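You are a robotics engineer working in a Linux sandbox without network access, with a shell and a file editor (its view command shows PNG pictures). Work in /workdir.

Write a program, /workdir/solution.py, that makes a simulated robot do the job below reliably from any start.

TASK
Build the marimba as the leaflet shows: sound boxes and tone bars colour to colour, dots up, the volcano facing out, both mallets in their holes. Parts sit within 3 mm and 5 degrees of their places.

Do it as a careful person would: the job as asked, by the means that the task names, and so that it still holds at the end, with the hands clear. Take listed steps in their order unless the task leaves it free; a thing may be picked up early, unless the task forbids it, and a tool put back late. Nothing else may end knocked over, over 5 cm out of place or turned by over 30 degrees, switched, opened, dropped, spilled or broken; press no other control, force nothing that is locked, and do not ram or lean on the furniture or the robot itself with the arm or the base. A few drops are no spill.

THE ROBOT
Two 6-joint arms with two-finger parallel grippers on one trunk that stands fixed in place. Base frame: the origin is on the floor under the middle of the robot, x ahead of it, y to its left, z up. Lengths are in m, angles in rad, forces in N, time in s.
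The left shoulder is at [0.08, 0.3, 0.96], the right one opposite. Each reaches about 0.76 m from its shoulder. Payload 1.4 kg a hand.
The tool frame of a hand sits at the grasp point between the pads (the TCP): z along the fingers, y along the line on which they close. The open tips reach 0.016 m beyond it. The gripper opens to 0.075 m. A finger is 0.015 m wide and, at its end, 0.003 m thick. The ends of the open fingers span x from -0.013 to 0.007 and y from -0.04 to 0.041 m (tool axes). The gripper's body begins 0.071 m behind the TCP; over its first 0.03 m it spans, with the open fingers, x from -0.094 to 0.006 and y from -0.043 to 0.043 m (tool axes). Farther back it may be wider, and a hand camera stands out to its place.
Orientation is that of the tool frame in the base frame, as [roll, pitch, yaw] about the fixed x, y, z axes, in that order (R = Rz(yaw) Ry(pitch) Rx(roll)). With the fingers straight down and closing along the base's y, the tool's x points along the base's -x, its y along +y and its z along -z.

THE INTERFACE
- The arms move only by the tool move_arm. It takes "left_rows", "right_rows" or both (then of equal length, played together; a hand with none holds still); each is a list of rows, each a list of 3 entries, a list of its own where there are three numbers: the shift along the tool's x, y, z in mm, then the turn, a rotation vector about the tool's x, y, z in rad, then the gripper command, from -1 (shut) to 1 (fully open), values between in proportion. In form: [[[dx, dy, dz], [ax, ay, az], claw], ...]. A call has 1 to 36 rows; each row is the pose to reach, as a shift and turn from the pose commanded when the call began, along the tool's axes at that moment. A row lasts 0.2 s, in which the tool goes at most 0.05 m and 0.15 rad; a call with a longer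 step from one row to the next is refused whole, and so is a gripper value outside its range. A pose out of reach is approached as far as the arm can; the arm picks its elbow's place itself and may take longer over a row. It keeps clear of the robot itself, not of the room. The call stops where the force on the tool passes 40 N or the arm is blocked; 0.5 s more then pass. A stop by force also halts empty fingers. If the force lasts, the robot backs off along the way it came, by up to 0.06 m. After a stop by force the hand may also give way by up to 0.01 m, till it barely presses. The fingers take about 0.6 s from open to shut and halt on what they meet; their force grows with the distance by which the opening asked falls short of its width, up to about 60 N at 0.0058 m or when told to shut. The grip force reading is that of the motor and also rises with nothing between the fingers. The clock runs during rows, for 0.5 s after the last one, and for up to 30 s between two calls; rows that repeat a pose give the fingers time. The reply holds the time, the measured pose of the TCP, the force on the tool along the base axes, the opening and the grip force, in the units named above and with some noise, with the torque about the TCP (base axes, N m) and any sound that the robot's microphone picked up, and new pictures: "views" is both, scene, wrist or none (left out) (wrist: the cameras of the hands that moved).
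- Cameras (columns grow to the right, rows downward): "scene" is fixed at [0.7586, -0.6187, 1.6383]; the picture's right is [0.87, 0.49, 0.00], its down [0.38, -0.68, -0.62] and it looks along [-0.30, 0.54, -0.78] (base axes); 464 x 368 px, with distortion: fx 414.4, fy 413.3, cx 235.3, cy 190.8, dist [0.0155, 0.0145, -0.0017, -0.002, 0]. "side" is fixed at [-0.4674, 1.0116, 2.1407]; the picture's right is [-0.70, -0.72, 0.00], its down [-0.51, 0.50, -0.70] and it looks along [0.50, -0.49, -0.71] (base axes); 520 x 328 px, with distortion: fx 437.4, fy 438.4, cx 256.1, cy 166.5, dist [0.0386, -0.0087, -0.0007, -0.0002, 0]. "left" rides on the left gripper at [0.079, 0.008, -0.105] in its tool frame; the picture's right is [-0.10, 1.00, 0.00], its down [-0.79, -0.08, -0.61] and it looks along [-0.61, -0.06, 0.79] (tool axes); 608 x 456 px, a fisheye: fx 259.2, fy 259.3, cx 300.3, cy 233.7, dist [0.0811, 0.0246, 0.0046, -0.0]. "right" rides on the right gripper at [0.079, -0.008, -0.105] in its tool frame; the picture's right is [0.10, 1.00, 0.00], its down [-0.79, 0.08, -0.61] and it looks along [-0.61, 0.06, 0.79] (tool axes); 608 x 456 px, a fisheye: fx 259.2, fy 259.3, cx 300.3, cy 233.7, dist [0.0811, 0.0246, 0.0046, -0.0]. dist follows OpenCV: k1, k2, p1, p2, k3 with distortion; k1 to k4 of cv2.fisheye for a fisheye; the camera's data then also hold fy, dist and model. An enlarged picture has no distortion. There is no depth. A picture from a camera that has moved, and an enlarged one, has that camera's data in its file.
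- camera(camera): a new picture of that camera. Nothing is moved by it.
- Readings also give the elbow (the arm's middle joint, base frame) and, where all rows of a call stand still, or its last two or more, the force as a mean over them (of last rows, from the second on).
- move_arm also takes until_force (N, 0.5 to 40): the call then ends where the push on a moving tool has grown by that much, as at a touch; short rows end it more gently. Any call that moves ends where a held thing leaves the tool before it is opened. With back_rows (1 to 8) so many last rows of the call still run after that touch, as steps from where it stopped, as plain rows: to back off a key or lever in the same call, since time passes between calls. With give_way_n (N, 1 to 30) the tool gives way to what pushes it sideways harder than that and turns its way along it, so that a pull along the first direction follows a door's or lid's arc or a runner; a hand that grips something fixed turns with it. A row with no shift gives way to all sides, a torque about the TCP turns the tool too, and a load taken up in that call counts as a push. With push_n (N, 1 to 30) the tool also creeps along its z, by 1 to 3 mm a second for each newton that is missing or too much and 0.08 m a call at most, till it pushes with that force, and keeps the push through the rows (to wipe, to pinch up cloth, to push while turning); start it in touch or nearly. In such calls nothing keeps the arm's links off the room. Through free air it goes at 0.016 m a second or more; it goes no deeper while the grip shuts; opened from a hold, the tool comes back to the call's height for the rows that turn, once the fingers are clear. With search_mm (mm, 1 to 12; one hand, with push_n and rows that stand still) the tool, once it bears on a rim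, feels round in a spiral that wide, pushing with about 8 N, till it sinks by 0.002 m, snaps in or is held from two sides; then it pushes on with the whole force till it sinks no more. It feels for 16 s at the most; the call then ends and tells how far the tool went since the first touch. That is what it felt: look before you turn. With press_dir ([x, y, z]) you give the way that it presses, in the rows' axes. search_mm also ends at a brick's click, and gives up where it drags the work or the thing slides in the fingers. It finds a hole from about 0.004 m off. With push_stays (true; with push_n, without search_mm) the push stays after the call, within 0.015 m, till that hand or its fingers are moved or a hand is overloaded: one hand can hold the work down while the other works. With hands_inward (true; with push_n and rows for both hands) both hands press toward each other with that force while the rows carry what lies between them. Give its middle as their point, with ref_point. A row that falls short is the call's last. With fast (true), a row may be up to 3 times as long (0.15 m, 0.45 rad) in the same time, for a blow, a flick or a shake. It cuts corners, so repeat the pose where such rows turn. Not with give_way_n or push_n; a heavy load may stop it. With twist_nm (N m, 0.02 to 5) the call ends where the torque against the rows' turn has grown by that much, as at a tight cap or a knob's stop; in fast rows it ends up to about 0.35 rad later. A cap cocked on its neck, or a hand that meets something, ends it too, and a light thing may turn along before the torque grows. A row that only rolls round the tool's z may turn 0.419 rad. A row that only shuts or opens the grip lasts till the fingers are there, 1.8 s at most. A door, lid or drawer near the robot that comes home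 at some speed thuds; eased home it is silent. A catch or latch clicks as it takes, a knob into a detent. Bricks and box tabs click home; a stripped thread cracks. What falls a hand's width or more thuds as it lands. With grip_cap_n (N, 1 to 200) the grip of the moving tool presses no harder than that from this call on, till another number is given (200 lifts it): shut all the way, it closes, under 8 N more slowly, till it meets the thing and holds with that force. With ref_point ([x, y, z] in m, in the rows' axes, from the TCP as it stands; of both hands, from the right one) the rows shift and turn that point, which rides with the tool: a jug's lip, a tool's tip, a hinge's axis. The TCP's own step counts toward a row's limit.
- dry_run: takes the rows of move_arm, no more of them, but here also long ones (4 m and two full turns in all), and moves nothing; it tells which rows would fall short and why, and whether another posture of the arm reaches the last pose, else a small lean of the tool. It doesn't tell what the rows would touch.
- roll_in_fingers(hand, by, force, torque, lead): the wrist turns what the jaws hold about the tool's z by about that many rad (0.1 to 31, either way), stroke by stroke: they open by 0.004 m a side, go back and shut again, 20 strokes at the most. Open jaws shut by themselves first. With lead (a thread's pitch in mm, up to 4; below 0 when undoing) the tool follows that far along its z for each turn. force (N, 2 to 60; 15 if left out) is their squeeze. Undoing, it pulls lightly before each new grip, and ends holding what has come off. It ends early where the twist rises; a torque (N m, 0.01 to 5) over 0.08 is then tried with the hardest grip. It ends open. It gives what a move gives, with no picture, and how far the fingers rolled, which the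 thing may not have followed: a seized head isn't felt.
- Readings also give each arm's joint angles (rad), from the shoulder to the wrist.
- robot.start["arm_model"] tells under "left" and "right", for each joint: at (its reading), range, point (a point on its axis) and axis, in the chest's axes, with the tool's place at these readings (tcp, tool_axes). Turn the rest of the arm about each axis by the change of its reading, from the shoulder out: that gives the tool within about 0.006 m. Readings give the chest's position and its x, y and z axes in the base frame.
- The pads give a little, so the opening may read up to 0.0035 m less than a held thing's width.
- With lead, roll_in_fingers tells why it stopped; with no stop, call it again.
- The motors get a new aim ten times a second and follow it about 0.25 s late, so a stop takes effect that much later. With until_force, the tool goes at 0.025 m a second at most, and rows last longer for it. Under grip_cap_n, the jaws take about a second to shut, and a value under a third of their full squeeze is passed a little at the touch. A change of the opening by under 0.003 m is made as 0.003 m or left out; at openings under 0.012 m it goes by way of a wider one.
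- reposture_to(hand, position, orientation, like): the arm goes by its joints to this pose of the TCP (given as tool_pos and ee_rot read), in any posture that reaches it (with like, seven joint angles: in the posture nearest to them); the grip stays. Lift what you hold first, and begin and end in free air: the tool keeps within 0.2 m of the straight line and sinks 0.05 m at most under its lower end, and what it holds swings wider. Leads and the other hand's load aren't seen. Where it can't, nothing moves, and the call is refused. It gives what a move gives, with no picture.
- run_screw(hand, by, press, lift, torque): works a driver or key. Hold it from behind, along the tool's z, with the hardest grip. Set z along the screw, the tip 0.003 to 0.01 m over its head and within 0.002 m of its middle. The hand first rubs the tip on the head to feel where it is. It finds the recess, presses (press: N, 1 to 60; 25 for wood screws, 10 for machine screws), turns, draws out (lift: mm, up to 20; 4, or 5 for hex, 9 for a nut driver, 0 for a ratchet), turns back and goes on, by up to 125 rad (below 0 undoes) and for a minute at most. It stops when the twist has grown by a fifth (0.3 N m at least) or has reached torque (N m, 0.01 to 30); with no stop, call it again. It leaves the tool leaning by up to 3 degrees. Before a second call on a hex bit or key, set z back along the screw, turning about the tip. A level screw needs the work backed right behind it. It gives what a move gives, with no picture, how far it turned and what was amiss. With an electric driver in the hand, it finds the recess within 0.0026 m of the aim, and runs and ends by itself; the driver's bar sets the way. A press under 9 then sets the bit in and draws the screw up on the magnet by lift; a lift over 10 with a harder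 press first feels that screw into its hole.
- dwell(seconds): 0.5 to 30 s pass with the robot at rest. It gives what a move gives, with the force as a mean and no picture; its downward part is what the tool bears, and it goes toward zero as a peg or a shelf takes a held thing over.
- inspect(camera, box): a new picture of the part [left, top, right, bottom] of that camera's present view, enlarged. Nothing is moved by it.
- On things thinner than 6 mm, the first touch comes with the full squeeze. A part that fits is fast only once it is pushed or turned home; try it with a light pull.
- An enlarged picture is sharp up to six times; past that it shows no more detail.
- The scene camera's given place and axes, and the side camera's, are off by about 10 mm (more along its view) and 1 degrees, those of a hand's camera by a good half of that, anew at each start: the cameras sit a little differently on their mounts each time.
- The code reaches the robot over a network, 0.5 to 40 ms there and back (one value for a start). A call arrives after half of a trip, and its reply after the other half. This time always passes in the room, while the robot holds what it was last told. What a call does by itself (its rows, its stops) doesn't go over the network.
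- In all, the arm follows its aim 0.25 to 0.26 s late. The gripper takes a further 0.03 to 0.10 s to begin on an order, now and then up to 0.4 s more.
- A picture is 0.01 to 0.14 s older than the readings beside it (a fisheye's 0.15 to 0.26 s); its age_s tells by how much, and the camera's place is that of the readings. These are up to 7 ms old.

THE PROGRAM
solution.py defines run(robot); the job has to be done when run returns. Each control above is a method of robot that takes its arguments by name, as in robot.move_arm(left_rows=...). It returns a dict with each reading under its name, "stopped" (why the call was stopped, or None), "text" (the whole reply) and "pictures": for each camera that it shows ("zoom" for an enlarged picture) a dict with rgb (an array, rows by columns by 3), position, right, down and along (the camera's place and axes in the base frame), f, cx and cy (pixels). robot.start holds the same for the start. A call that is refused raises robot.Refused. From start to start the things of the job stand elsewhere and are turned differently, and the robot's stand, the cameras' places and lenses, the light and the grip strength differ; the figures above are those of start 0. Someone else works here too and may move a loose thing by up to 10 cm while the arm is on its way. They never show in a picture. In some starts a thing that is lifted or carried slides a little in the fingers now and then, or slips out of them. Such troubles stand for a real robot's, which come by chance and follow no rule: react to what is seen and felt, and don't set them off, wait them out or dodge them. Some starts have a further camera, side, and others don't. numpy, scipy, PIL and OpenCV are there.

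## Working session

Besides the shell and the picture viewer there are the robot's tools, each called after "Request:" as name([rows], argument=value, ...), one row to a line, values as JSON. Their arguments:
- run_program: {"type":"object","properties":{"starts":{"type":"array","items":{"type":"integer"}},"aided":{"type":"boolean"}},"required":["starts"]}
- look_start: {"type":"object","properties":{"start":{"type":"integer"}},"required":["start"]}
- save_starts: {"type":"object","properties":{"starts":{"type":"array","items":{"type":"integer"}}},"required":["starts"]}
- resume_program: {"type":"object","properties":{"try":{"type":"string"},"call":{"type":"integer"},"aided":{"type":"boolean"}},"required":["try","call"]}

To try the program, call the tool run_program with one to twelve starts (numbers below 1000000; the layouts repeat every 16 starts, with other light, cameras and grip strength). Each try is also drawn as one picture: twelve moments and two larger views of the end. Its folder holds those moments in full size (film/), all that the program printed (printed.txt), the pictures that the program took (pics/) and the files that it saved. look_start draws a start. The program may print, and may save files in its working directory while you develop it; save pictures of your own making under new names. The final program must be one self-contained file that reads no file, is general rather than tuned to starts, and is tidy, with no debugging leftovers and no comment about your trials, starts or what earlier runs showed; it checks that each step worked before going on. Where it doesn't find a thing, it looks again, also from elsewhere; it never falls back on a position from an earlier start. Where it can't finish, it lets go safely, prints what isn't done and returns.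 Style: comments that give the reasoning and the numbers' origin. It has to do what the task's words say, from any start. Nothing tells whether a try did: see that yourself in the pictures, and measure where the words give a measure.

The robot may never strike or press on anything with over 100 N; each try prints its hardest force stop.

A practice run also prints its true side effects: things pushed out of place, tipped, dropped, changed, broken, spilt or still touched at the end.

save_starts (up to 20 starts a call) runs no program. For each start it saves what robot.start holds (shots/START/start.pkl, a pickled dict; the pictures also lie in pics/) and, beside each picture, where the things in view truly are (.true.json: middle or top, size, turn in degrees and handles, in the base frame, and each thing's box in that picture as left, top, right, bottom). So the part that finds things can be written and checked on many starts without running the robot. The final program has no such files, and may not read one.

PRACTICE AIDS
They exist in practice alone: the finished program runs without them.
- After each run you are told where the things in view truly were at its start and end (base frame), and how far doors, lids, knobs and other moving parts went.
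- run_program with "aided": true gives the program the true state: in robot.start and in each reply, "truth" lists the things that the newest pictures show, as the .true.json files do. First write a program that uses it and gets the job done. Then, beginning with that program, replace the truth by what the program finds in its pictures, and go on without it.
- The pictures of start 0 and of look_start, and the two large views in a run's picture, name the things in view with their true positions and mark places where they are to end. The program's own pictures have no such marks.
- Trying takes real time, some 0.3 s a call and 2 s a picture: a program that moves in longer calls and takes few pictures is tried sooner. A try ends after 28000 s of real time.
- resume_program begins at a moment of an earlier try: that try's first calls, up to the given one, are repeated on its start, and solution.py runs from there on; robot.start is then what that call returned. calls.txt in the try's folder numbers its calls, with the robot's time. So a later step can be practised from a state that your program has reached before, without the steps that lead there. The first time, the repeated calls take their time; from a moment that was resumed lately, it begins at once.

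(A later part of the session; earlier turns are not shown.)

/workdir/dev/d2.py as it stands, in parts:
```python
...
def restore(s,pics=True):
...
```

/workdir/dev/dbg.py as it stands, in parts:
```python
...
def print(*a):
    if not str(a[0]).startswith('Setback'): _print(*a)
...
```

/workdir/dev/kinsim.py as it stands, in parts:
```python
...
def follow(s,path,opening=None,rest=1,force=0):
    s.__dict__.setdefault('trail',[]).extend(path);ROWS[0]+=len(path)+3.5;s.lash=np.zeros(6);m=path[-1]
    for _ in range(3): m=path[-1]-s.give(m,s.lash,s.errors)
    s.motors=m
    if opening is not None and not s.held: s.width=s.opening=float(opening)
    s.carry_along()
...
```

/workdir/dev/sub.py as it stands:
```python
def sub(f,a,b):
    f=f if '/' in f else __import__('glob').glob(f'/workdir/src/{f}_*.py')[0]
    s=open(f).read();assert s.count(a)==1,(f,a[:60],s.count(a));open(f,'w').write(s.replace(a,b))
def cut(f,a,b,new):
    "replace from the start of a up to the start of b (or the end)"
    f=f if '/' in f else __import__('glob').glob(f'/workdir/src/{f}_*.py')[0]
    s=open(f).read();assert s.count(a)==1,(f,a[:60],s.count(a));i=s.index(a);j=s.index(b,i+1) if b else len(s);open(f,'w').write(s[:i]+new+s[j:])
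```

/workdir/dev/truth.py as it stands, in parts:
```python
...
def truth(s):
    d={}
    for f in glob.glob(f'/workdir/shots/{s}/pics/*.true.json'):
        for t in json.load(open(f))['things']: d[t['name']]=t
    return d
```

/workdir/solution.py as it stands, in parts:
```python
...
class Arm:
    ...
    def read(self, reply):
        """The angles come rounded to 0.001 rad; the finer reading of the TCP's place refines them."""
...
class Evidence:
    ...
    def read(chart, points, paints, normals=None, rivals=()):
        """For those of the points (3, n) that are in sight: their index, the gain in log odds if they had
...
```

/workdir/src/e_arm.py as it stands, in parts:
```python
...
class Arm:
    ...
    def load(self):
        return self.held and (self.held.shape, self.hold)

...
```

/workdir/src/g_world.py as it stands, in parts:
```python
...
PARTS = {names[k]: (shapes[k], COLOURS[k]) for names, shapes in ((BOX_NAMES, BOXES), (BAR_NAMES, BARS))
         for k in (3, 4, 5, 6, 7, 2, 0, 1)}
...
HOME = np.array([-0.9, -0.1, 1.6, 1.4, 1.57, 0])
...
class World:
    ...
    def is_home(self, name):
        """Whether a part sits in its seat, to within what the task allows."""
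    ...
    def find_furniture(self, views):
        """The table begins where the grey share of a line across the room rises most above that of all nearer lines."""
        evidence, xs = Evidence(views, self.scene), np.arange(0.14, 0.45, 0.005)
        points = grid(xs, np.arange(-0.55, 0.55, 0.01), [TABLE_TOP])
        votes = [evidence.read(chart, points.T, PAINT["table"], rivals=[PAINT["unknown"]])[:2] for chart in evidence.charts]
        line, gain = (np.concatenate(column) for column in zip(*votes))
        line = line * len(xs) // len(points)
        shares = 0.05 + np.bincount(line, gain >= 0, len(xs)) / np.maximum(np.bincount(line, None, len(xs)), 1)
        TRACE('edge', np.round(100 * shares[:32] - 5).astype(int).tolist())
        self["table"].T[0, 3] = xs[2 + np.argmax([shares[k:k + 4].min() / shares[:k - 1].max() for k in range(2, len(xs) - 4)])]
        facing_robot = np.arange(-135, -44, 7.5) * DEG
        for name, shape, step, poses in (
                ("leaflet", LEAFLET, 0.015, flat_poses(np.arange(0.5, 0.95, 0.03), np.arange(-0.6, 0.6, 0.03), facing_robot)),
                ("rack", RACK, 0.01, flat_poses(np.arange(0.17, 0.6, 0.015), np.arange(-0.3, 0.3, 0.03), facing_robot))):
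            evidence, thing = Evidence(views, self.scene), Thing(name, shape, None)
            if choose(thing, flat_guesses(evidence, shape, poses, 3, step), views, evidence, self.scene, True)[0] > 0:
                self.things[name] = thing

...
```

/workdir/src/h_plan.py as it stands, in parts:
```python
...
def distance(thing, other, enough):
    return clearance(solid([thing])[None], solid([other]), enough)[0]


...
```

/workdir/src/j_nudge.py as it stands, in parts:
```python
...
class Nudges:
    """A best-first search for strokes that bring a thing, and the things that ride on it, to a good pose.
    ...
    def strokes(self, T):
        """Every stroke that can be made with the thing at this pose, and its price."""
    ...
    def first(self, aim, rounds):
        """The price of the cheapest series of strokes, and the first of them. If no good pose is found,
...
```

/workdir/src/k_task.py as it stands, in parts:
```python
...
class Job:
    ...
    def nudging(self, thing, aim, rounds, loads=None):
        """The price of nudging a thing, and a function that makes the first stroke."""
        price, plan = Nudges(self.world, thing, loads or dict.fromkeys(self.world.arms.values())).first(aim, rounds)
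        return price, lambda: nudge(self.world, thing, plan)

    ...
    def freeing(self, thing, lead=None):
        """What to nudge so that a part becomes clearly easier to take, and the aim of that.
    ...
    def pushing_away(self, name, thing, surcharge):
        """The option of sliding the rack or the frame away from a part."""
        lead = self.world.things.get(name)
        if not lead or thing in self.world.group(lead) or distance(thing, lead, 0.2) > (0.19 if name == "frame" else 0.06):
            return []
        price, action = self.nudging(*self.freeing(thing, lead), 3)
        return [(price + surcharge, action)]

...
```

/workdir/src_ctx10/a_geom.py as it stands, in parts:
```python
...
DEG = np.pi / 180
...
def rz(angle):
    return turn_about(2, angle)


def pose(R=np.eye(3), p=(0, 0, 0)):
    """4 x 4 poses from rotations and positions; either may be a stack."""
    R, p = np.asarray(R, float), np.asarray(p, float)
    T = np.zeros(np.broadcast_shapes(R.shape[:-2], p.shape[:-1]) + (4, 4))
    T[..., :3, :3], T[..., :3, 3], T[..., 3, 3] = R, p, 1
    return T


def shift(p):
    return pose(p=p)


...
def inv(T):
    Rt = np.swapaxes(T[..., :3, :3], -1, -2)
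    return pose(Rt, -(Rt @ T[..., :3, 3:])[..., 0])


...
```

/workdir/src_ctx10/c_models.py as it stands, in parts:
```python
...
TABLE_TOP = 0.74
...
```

```bash
cd /workdir; export OMP_NUM_THREADS=1; cat > dev/u1.py <<'E'
from kinsim import *
s=int(sys.argv[1]);name=sys.argv[2]
H=pickle.load(open(f'/tmp/hist{s}.pkl','rb'))[-1]
w,_=restore(s,False);job=Job(w.robot);job.world=w
for a in w.arms.values(): a.follow([HOME],.075)
for n,T in H.items(): w[n].T=T
w.seated={n for n in PARTS if w.is_home(n)}
def tr(k,*A): print(k,A)
L['TRACE']=tr
t=w[name];print(t.centre,w['frame'].centre,distance(t,w['frame'],.2))
lead,aim=job.freeing(t,w['frame'])
N=Nudges(w,lead,dict.fromkeys(w.arms.values()))
st=list(N.strokes(lead.T));print(len(st),len(N.touches))
print(aim.lure(lead.T[None]))
for p,n in sorted(st,key=lambda e:aim.lure(e[1].end[None])[0])[:8]: print(round(p,1),n.arm.name,(n.point*1000).round(),(n.move*1000).round(),aim.lure(n.end[None]))
print(N.first(aim,3)[0])
E
cp /tmp/hist13.pkl /tmp/h13new.pkl; python dev/u1.py 13 "purple box"; SRCDIR=src_ctx10 python dev/u1.py 13 "purple box"; diff src_ctx10/j_nudge.py src/j_nudge.py; diff src_ctx10/h_plan.py src/h_plan.py
```

```text
[0.78 0.09 0.75] [0.62 0.01 0.82] 0.06721299886703491
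3323 89
[0.1]
3.8 left [-219.   76.   71.] [ -42. -121.    0.] [0.1]
4.0 left [-219.   76.   71.] [ -42. -121.    0.] [0.1]
3.9 left [-219.   76.   71.] [ -42. -121.    0.] [0.1]
7.5 left [-192.   59.  130.] [-101.  -32.    0.] [0.1]
7.6 left [-192.   59.  130.] [-101.  -32.    0.] [0.1]
7.8 left [-192.   59.  130.] [-101.  -32.    0.] [0.1]
3.6 left [-219.   76.   71.] [   2. -128.    0.] [0.1]
3.7 left [-219.   76.   71.] [   2. -128.    0.] [0.1]
search ('frame', 3, 949, inf, np.float64(0.103), np.float64(0.079))
inf
[0.78 0.09 0.75] [0.62 0.01 0.82] 0.06721299886703491
3179 89
[0.1]
3.6 left [-219.   76.   71.] [ -42. -121.    0.] [0.1]
4.0 left [-219.   76.   71.] [ -42. -121.    0.] [0.1]
3.9 left [-219.   76.   71.] [ -42. -121.    0.] [0.1]
2.5 left [-192.   59.  130.] [-101.  -32.    0.] [0.1]
2.6 left [-192.   59.  130.] [-101.  -32.    0.] [0.1]
2.8 left [-192.   59.  130.] [-101.  -32.    0.] [0.1]
3.4 left [-219.   76.   71.] [   2. -128.    0.] [0.1]
3.7 left [-219.   76.   71.] [   2. -128.    0.] [0.1]
search ('frame', 3, 1017, inf, np.float64(0.103), np.float64(0.072))
31.90464917752243
8c8
< SHUT_TIPS = MM * grid((-4.6, 6), (-3, 3), [FINGER_TIP])
---
> SHUT_TIPS, SHUT_SHANKS = MM * grid((-4.6, 6), (-3, 3), [FINGER_TIP]), MM * grid((-28.7, 6), (-7, 7), [-12])
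97a98,101
>         if self.thing.shape is FRAME:
>             # Against that much weight a finger whose flank leads its tip may ride up, too.
>             ahead = -side @ tools[:, :3, :3]
>             prices += 5 * ((ahead @ SHUT_SHANKS.T).max(1) > (ahead @ SHUT_TIPS.T).max(1) + 7 * MM)
101c105
<     def room(self, space, q, also=None):
---
>     def room(self, space, q, also=None, force=(0, 0, 0)):
103c107
<         room = space.room(q, np.ptp(load[0].hull[:, 0]) if load else 0.0, 2 * ROOMY, also)
---
>         room = space.room(q, np.ptp(load[0].hull[:, 0]) if load else 0.0, 2 * ROOMY, also, force)
139c143
<                     room[good] = self.room(space, q[good])
---
>                     room[good] = self.room(space, q[good], force=-PRESS * UP * (not pushes))
220a225
>     arm.start_afresh()
235c240
<     grasps, group = grasps_of(shape).leaning(LEANS[:3]), world.group(lead)
---
>     grasps, group = grasps_of(shape).leaning(leans_at(shape, poses[0])[:3]), world.group(lead)
262c267
<                       grasps_of(thing.shape).leaning(LEANS), TAKING_SLACKS[:2])
---
>                       grasps_of(thing.shape).leaning(leans_at(thing.shape, thing.T)), TAKING_SLACKS[:2])
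121,123c121,122
<     def room(self, q, opening, enough=TRANSIT_ROOM, also=None):
<         """The room beyond its pads that the arm has in some postures. Fingertips may go right down to the table.
<         The robot shuns its own trunk by the motors' angles, so near the trunk those must be clear too."""
---
>     def room(self, q, opening, enough=TRANSIT_ROOM, also=None, force=(0, 0, 0)):
>         """The room beyond its pads that the arm has in some postures. Fingertips may go right down to the table."""
129c128
<         near = (room > 0) & (blocks[:, :HAND_BLOCKS, :, 0].min((1, 2)) < TRUNK.high[0] + 0.03)
---
>         near = (room > 0) & (blocks[:, :HAND_BLOCKS, :, 0].min((1, 2)) < TRUNK.high[0] + 0.05)
131c130,132
<             hand = hand_blocks(chain(self.arm.side, q[near] - self.arm.errors[ZERO])[2], np.broadcast_to(opening, len(q))[near])
---
>             # The robot shuns its own trunk by the motors' aims, so those must be clear too.
>             aims = q[near] - self.arm.errors[ZERO] + self.arm.bracing(q[near], force)
>             hand = hand_blocks(chain(self.arm.side, aims)[2], np.broadcast_to(opening, len(q))[near])
134a136,139
>     def brink(self, centres):
>         """For parts with these middles, from 0 to 1, how easily a clumsy finger would push them off the table."""
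>         return np.clip((self.edge + 0.05 - centres[..., 0]) / 0.03, 0, 1) * (centres[..., 2] < LYING)
> 
297c302
<         cost = cost + tightness(room)
---
>         cost = cost + tightness(room) + 2.5 * space.brink(spot(poses, shape.middle))[place] * (1 - (opening - grasps.width) / 0.018)
```

```bash
cd /workdir; export OMP_NUM_THREADS=1; PYTHONPATH=dev python - <<'E'
from sub import *
sub('k','''self.nudging(*self.freeing(thing, lead), 3)
''','''self.nudging(*self.freeing(thing, lead), 5 if name == "frame" else 3)
''')
sub('j','prices += 5 * ((ahead','prices += 3 * ((ahead')
E
(python dev/kinsim.py 13 0 1 > /tmp/k1.txt 2>&1 &  python dev/kinsim.py 2 9 14 15 > /tmp/k2.txt 2>&1; wait); cat /tmp/k1.txt /tmp/k2.txt
```

```text
Still running in the background as job /tmp/bash_jobs.1000/9c8590a397b8 (pid 13175).
```

```bash
cat /tmp/k1.txt /tmp/k2.txt
```

```text
L13 seated 19 144s sim 1011s .....[12.1] [inf] [9.0] | drag pinkB R(1,-68) [12.1] [inf] [5.9] | drag pinkB R(2,-128) | pinkB R5.6 H H p0.4 [12.1] [inf] [9.7,13.4,11.9,5.6,14.1] | push rack R(-38,-1) .[inf] [inf,inf,inf,40.3] | push frame L(0,-26) [inf] [inf,inf,inf,39.7] | push frame L(-40,-122) [inf] [inf,14.3,inf,30.0] | RAKE firstM L0.7 [7.7] | push* purpleB L(14,85) [6.5] | push* purpleB L(-127,-12) lay .[11.4] | push stand L(-2,-86) [8.2] | push stand L(35,123) .[12.0] | drag stand L(-57,-64) [6.0] | push stand L(-17,19) ...[3.4] | push redb L(-50,-15) .| tealb L4.0 H p0.7 ..[4.5] | push blueb R(-100,-80) ...
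L0 seated 19 99s sim 942s .| redB R8.5 H p1.9 | greenB L4.1 H H p0.4 [8.3] | drag orangeB L(1,86) | orangeB L8.0 H H p0.4 ..[inf] [2.8] | push purpleB R(-5,26) .[inf] [inf,39.6,inf,25.2] | push frame L(-45,-120) | tealB L4.1 H p0.6 [31.6] [31.4,15.0,inf,inf] | RAKE secondM L0.7 [8.4] | push* stand L(-85,14) lay | panel L4.6 H H p0.6 [5.7] | push stand L(64,-24) ...[3.6] | push redb L(-51,-7) .......
L1 seated 19 192s sim 832s | redB R6.9 H H p0.8 ..[13.2] [12.9,inf,40.6,10.5,inf] | push rack L(36,12) | greenB L5.1 H p0.6 ..[8.5] | push blueB R(-21,-126) [4.6] | push blueB R(-21,-126) .[20.6] [20.8,inf,inf,inf,15.9] | push frame R(106,2) .........[inf] [inf,inf,39.9,29.6] | push frame L(-66,-110) [9.1] | push tealb L(-26,27) [5.6] | push tealb L(-84,19) ...
L2 seated 19 168s sim 782s | yellowB R5.0 H H p0.9 | greenB L4.3 H p1.2 [7.2] | push frame L(-29,-81) | redB R7.0 H H p2.7 [34.0] [34.0,40.2,40.2,inf,inf] | drag orangeB L(0,-26) [34.1] [34.1,40.1,40.1,15.6,inf] | push rack R(-0,26) [13.6] [13.7,39.9,39.9,13.7,inf] | drag orangeB R(1,-52) | orangeB R8.4 H H p0.9 ......| orangeb R3.8 p2.0 ........
L9 seated 19 74s sim 890s | redB R4.3 H p0.4 ..| greenB R5.6 H p0.5 | purpleB L5.6 H H p1.0 | pinkB L6.5 H H p0.8 [11.7] | drag tealB L(1,128) [6.9] | drag tealB L(0,68) [3.2] | drag tealB L(0,86) .[inf] [inf,inf,inf,17.7] | push frame R(-82,25) | blueB R5.3 H p0.4 ........| pinkb L5.1 H H p0.5 ..
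L14 seated 19 204s sim 924s .| yellowB R6.6 H H p0.4 | ASIDE blueB | greenB L5.5 H p0.9 [10.5] | drag orangeB L(1,86) | orangeB L6.1 H p0.9 .[28.7] [32.9] [13.2] [16.6,40.3,40.2,7.9,inf] | push rack L(38,-0) .[inf] [26.2] [inf,inf,inf,inf,14.1] | push frame L(22,-64) | purpleB L4.7 H H p0.9 [28.0] [28.0,inf,inf,13.9,18.1] | push rack L(-102,-30) | pinkB R6.8 H p1.0 [4.1] | drag rack R(23,30) ......| blueb R5.1 H p1.2 .[5.1] | push pinkb L(-38,-5) | pinkb L4.5 H p0.2 ..
L15 seated 19 136s sim 894s ...[inf] [inf,inf,inf,12.3,inf] | push rack R(38,-0) | greenB L6.2 H p0.6 | blueB R8.5 H H p0.3 | purpleB L7.3 H H p0.4 .[32.8] [32.4,38.4,38.4,29.4,16.2] | push frame L(106,-0) | tealB L4.7 H H p0.6 [6.3] | push stand L(-38,6) | panel L3.8 H H p0.2 ......| purpleb R5.1 H p0.7 [24.2] [24.2,inf,inf,inf] | drag pinkb L(23,64) | pinkb L6.8 H p0.7 ..
```

```bash
cd /workdir; export OMP_NUM_THREADS=1; cat > dev/u2.py <<'E'
from d2 import *
class Stop_(Exception): pass
for s in map(int,sys.argv[1:]):
    w,views=restore(s);old=w['table'].T[0,3];out=[]
    w.things={n:w[n] for n in ('trunk','table','frame')};w['table'].T=shift((0.14,0,TABLE_TOP))
    lib.TRACE=lambda k,*A: out.append(A[0])
    def fp(*a): raise Stop_
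    keep=lib.flat_poses;lib.flat_poses=fp
    try: w.find_furniture(views)
    except Stop_: pass
    lib.flat_poses=keep
    t=truth(s);f=t['marimba frame'];F=pose(rz(f['yaw']*DEG),(*f['centre'][:2],.74))@shift((-.011,.002,0));dx=(F@inv(w['frame'].T))@[.25,0,.74,1]
    print(s,f"old {old:.3f} new {w['table'].T[0,3]:.3f} gauge dx {dx[0]-.25:.3f}",' '.join(map(str,out[0][::1])),flush=True)
E
(python dev/u2.py 0 1 2 3 4 5 6 7 > /tmp/k1.txt 2>&1 &  python dev/u2.py 8 9 10 11 12 13 14 15 > /tmp/k2.txt 2>&1; wait); cat /tmp/k1.txt /tmp/k2.txt
```

```text
0 old 0.280 new 0.280 gauge dx 0.009 6 1 7 7 6 5 5 4 4 4 4 4 4 4 3 4 4 4 3 4 3 3 3 3 4 6 10 23 52 78 88 86
1 old 0.190 new 0.155 gauge dx 0.004 2 1 4 9 10 10 10 12 18 28 33 35 37 38 42 38 39 39 36 37 24 21 19 18 17 16 15 16 18 26 26 25
2 old 0.190 new 0.190 gauge dx 0.002 4 2 1 3 7 8 8 9 8 10 34 46 56 50 37 42 47 48 45 38 20 19 19 21 22 24 26 26 27 29 29 29
3 old 0.235 new 0.240 gauge dx 0.003 2 2 5 7 9 9 8 6 6 6 5 5 5 4 4 3 3 3 6 33 52 53 50 47 41 31 26 25 24 23 20 23
4 old 0.300 new 0.295 gauge dx -0.002 0 0 0 0 0 3 6 7 7 5 6 6 5 5 4 3 3 3 4 3 3 4 4 4 4 4 3 3 5 10 18 31
5 old 0.200 new 0.200 gauge dx -0.005 1 2 1 1 1 3 3 9 10 12 12 18 51 57 53 43 38 41 43 45 47 25 22 20 20 23 26 26 26 30 34 37
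6 old 0.250 new 0.250 gauge dx -0.006 1 1 1 0 2 3 5 8 7 6 5 5 6 6 5 5 5 5 4 5 4 21 62 66 64 63 60 56 55 52 53 37
7 old 0.145 new 0.275 gauge dx 0.003 32 33 42 39 33 33 34 33 32 31 30 28 27 28 27 26 29 31 28 25 25 25 27 28 32 30 46 56 55 53 51 52
8 old 0.190 new 0.195 gauge dx 0.004 4 4 4 7 11 10 11 10 13 12 51 75 73 69 58 52 61 66 62 46 25 23 22 23 23 22 25 27 30 33 34 36
9 old 0.245 new 0.250 gauge dx -0.003 3 1 1 2 2 8 9 9 9 6 6 5 6 8 8 8 6 4 5 5 9 38 48 51 50 51 51 42 42 31 30 12
10 old 0.240 new 0.240 gauge dx -0.000 2 1 3 5 7 7 7 6 5 6 6 7 6 5 4 6 5 5 14 20 42 51 58 56 56 54 50 48 40 40 24 20
11 old 0.275 new 0.280 gauge dx 0.011 6 6 6 5 5 4 4 3 4 3 3 2 3 2 3 3 4 5 5 5 5 6 6 6 7 6 7 38 51 69 67 67
12 old 0.240 new 0.240 gauge dx 0.005 8 9 12 11 9 8 8 8 7 6 6 6 5 5 5 5 4 6 16 33 63 61 58 54 49 46 41 37 37 33 37 37
13 old 0.340 new 0.340 gauge dx -0.003 2 1 1 1 3 6 6 6 5 5 5 5 5 4 4 3 3 3 4 4 4 4 4 4 4 4 4 4 4 4 5 4
14 old 0.185 new 0.185 gauge dx 0.007 8 17 11 9 9 9 10 16 22 41 51 59 54 48 47 50 50 50 40 29 26 25 25 25 25 26 28 28 28 28 26 21
15 old 0.200 new 0.170 gauge dx -0.001 3 2 1 1 3 6 10 10 12 15 14 25 39 37 33 29 32 35 38 45 38 31 33 31 32 32 29 23 20 20 22 23
```

```bash
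cd /workdir; export OMP_NUM_THREADS=1; PYTHONPATH=dev python - <<'E'
from sub import *
sub('g','shares = 0.05 + np.bincount','shares = np.bincount')
sub('g','np.round(100 * shares[:32] - 5)','np.round(100 * shares[:44])')
sub('g','shares[k:k + 4].min() / shares[:k - 1].max()','shares[k:k + 4].min() - shares[:k - 1].max()')
E
(python dev/u2.py 0 1 2 3 4 5 6 7 > /tmp/k1.txt 2>&1 &  python dev/u2.py 8 9 10 11 12 13 14 15 > /tmp/k2.txt 2>&1; wait); cat /tmp/k1.txt /tmp/k2.txt | cut -c1-24; cat dev/dbg.py
```

```text
0 old 0.280 new 0.285 ga
1 old 0.190 new 0.335 ga
2 old 0.190 new 0.195 ga
3 old 0.235 new 0.240 ga
4 old 0.300 new 0.295 ga
5 old 0.200 new 0.200 ga
6 old 0.250 new 0.250 ga
7 old 0.145 new 0.275 ga
8 old 0.190 new 0.195 ga
9 old 0.245 new 0.250 ga
10 old 0.240 new 0.245 g
11 old 0.275 new 0.280 g
12 old 0.240 new 0.240 g
13 old 0.340 new 0.345 g
14 old 0.185 new 0.190 g
15 old 0.200 new 0.200 g
import pickle,time,os,sys,traceback,resource
np.set_printoptions(precision=1,suppress=True,linewidth=200)
class Spy:
    def __init__(s,robot,n=0): s.r=robot;s.start=robot.start;s.Refused=robot.Refused;s.n=n;s.t=0;s.t0=time.time();s.inside=0
    def __getattr__(s,n):
        if n.startswith('__'): raise AttributeError(n)
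        def call(**kw):
            t=time.time()
            try: r=getattr(s.r,n)(**kw)
            finally: s.n+=1;s.inside+=time.time()-t
            s.t=r.get('t',s.t)
            snd=[l for l in r.get('text','').splitlines() if 'sound' in l.lower() or 'heard' in l.lower()]
            if snd and 'none' not in snd[0].lower(): say('SOUND',snd[0][:100])
            return r
        return call
class Capped(Exception): pass
CAP=[75,16];SPY=None;MOVES=[];STATE={};BRIEF=[]
def say(*a):
    with open('log.txt','a') as f: f.write(f'[{SPY.n} t{SPY.t:.0f} r{time.time()-SPY.t0:.0f}] '+' '.join(map(str,a))+'\n')
def _overlay(view,sought,scene):
    im=view.raw[:,:,::-1].copy();e=Edges(view,sought,scene,spacing=4,most=900)
    if len(e):
        for u,s,p in zip(e.pixels,e.agreement(),e.plain): im[int(round(u[1])),int(round(u[0]))]=(0,255,0) if s>.5 else (255,128,0) if p else (255,0,255)
    return im
def short(n): return n.replace(' box','B').replace(' bar','b').replace(' mallet','M')
def TRACE(kind,*A):
    if kind=='look':
        arm,views,sought,scores,eye,own,wanted=A;w=STATE['job'].world
        say('look',arm.name[0],len(views),'eye',(eye.basis@eye.moved)*1000,'; '.join(f'{short(t.name)} {s:.2f}/{c:.0f}'+(f' {norm((own[t].basis@own[t].moved)[:3])*1000:.1f}' if t in own else '') for t,(s,c) in scores.items() if s<.5 and c>25 or t in wanted or t.name=='frame'),'SUS '+str(w.suspects) if w.suspects else '')
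        os.makedirs('looks',exist_ok=True);pickle.dump(({n:t.T for n,t in w.things.items()},[(v.camera,v.T,v.f,v.centre,[l.T for l in v.riders],[l.T for l in v.others],v.raw[::40,::40].sum()) for v in views],w.gains),open(f'looks/{SPY.n:04d}.pkl','wb'))
    elif kind=='step':
        checkpoint(A[0])
        if time.time()-SPY.t0>CAP[0]*60 or sum(b[0]=='!' for b in BRIEF)>=CAP[1]: raise Capped()
    elif kind=='options': say('options',str(A[0]).replace('np.float64',''))
    elif kind=='do':
        what,t,p=A;n=short(t.name)
        if what=='take': s=f'| {n} {p.start.arm.name[0].upper()}{p.cost:.1f}'+'h'*len(p.meetings)
        elif what=='held': s='lay' if not p else 'H' if p.meetings else f'p{p.cost:.1f}'
        elif what=='aside': s=f'| ASIDE {n}'
        elif what=='back': s='| BACK'
        elif what=='rake':
            if BRIEF and BRIEF[-1].startswith(('| '+n,'| ASIDE')): return
            s=f'| RAKE {n} {p.arm.name[0].upper()}{p.cost:.1f}'
        else: s=f'| {"drag" if p.press else "push"}{"*" if p.arm.held else ""} {n} {p.arm.name[0].upper()}({p.move[0]*1000:.0f},{p.move[1]*1000:.0f})'
        BRIEF.append(s);say('DO',s)
    elif kind=='setback': BRIEF.append(f'!{SPY.n}');say('SETBACK',A[0])
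    elif kind=='reached':
        arm,thing,stop,miss=A;say('reached',thing.name,f'miss {miss*1000:.1f} room {stop.room*1000:.1f} open {stop.opening*1000:.0f}','off(tool)',(inv(tool_of(stop))@arm.tool)[:3,3]*1000,'q',np.round(arm.q,2).tolist())
    elif kind=='closed': say('closed',f'{A[0].width*1000:.1f}/{A[2]*1000:.1f}')
    elif kind=='lined': say('lined',f'miss {A[2]*1000:.1f} moved {A[3]*1000:.1f}')
    elif kind=='stroke': say('stroke short',A[2]*1000)
    elif kind=='lowered': say('lowered',A[2].mean(0)*1000,f'zmax {A[2][:,2].max()*1000:.1f}')
    elif kind=='put': say('put',A[0].name,(A[0].centre-spot(A[1],A[0].shape.middle))*1000,f'{np.degrees(np.arccos(min(A[0].T[2,2],1))):.1f}deg')
    elif kind=='nudged': say('nudged',A[0].name,'went',(A[0].centre-spot(A[1],A[0].shape.middle))*1000,f'{heading(A[0].T@inv(A[1]))/DEG:.0f}deg planned',(spot(A[2],A[0].shape.middle)-spot(A[1],A[0].shape.middle))*1000,f'{heading(A[2]@inv(A[1]))/DEG:.0f}deg')
    elif kind=='doubt': say('doubt',A[0],f'{A[1]:.2f}/{A[2]:.0f} colour {A[3]:.2f}')
    elif kind=='part':
        if 'stocked' in STATE or A[0]>2: say('part',A[0],A[1],f'{A[2]:.2f} {A[3]:.2f}',A[4].centre*1000 if A[4].T is not None else '')
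    elif kind=='fingers': pass
    else: say(kind,*A)
_send=Arm.send
def send(s,aims,opening=None,**o):
    m0,a0=s.motors.copy(),s.aim.copy()
    try: return _send(s,aims,opening,**o)
    finally: MOVES.append((SPY.n,s.side,m0,a0,np.array(aims),s.motors.copy(),bool(s.held),sys._getframe(1).f_code.co_name))
Arm.send=send
def shape_names(): return dict(frame=FRAME,rack=RACK,table=TABLE,leaflet=LEAFLET,stand=STAND,trunk=TRUNK,**{n:p[0] for n,p in PARTS.items()})
def checkpoint(job):
    w=job.world;os.makedirs('ck',exist_ok=True)
    if not os.path.exists('ck/start.pk'): pickle.dump(SPY.start,open('ck/start.pk','wb'))
    if 'frame' in w.things: STATE['stocked']=1
    d=dict(n=SPY.n,things={n:(t.T,t.doubt) for n,t in w.things.items()},arms={n:{k:(v.name if k=='held' and v else v) for k,v in a.__dict__.items() if k!='robot'} for n,a in w.arms.items()},
           rest={k:v for k,v in w.__dict__.items() if k not in('robot','arms','things','attempt','failures')},failures=[(t.name,T) for t,T in w.failures+[w.attempt]*bool(w.attempt and sys._getframe(2).f_locals.get('upset'))],job={k:v for k,v in job.__dict__.items() if k!='world'})
    pickle.dump(d,open(f'ck/{SPY.n:04d}.pkl','wb'));pickle.dump(MOVES,open('moves.pkl','wb'))
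def load_job(path,robot):
    d=pickle.load(open(path,'rb'));robot.n=d['n']
    robot.start=pickle.load(open(os.path.dirname(path)+'/start.pk','rb'))
    job=Job(robot);w=job.world;SH=shape_names();w.things={}
    for n,(T,doubt) in d['things'].items(): w.things[n]=Thing(n,SH[n],T);w.things[n].doubt=doubt
    w.__dict__.update(d['rest']);job.__dict__.update(d['job']);w.failures=[(w.things.get(n) or Thing(n,None,None),T) for n,T in d['failures']]
    for n,a in w.arms.items():
        a.__dict__.update(d['arms'][n]);a.held=w.things[a.held] if a.held else None
    return job
_print=print
def print(*a):
    if not str(a[0]).startswith('Setback'): _print(*a)
def run(robot):
    global SPY
    SPY=Spy(robot)
    if robot.start['t']>5:
        job=load_job(open('/workdir/resume.txt').read().strip(),SPY);STATE['stocked']=1
    else: job=Job(SPY)
    STATE['job']=job
    try:
        if 'experiment' in globals(): experiment(job)
        else: job.work();job.wind_up()
    except Capped: print('CAPPED, seated',len(job.world.seated))
    except Exception: say(traceback.format_exc());print(traceback.format_exc()[-900:])
    checkpoint(job);say('END',' '.join(BRIEF))
    print(f'{SPY.n} calls, real {time.time()-SPY.t0:.0f}s, in robot {SPY.inside:.0f}s, cpu {time.process_time():.0f}s, {resource.getrusage(0).ru_maxrss//1024}MB')
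```

```bash
cd /workdir; export OMP_NUM_THREADS=1; PYTHONPATH=dev python - <<'E'
from sub import *
sub('g','shares = np.bincount','shares = 0.25 + np.bincount')
sub('g','np.round(100 * shares[:44])','np.round(100 * shares[:44] - 25)')
sub('g','shares[k:k + 4].min() - shares[:k - 1].max()','shares[k:k + 4].min() / shares[:k - 1].max()')
E
(python dev/u2.py 0 1 2 3 4 5 6 7 > /tmp/k1.txt 2>&1 &  python dev/u2.py 8 9 10 11 12 13 14 15 > /tmp/k2.txt 2>&1; wait); cat /tmp/k1.txt /tmp/k2.txt | cut -c1-22 | paste - - - -; cat dev/build.py; python dev/build.py all dev/dbg.py; python -c "import ast;ast.parse(open('solution.py').read())"
```

```text
0 old 0.280 new 0.280 	1 old 0.190 new 0.185 	2 old 0.190 new 0.195 	3 old 0.235 new 0.240 
4 old 0.300 new 0.295 	5 old 0.200 new 0.200 	6 old 0.250 new 0.250 	7 old 0.145 new 0.275 
8 old 0.190 new 0.195 	9 old 0.245 new 0.250 	10 old 0.240 new 0.240	11 old 0.275 new 0.280
12 old 0.240 new 0.240	13 old 0.340 new 0.340	14 old 0.185 new 0.185	15 old 0.200 new 0.200
import sys,glob,os
# usage: build.py LETTERS [extra files]
parts=[open(f).read().rstrip() for f in sorted(glob.glob('/workdir/src/*.py')) if sys.argv[1]=='all' or os.path.basename(f)[0] in sys.argv[1]]
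parts+=[open(f).read().rstrip() for f in sys.argv[2:]]
open('/workdir/solution.py','w').write('\n\n\n'.join(parts)+'\n')
```

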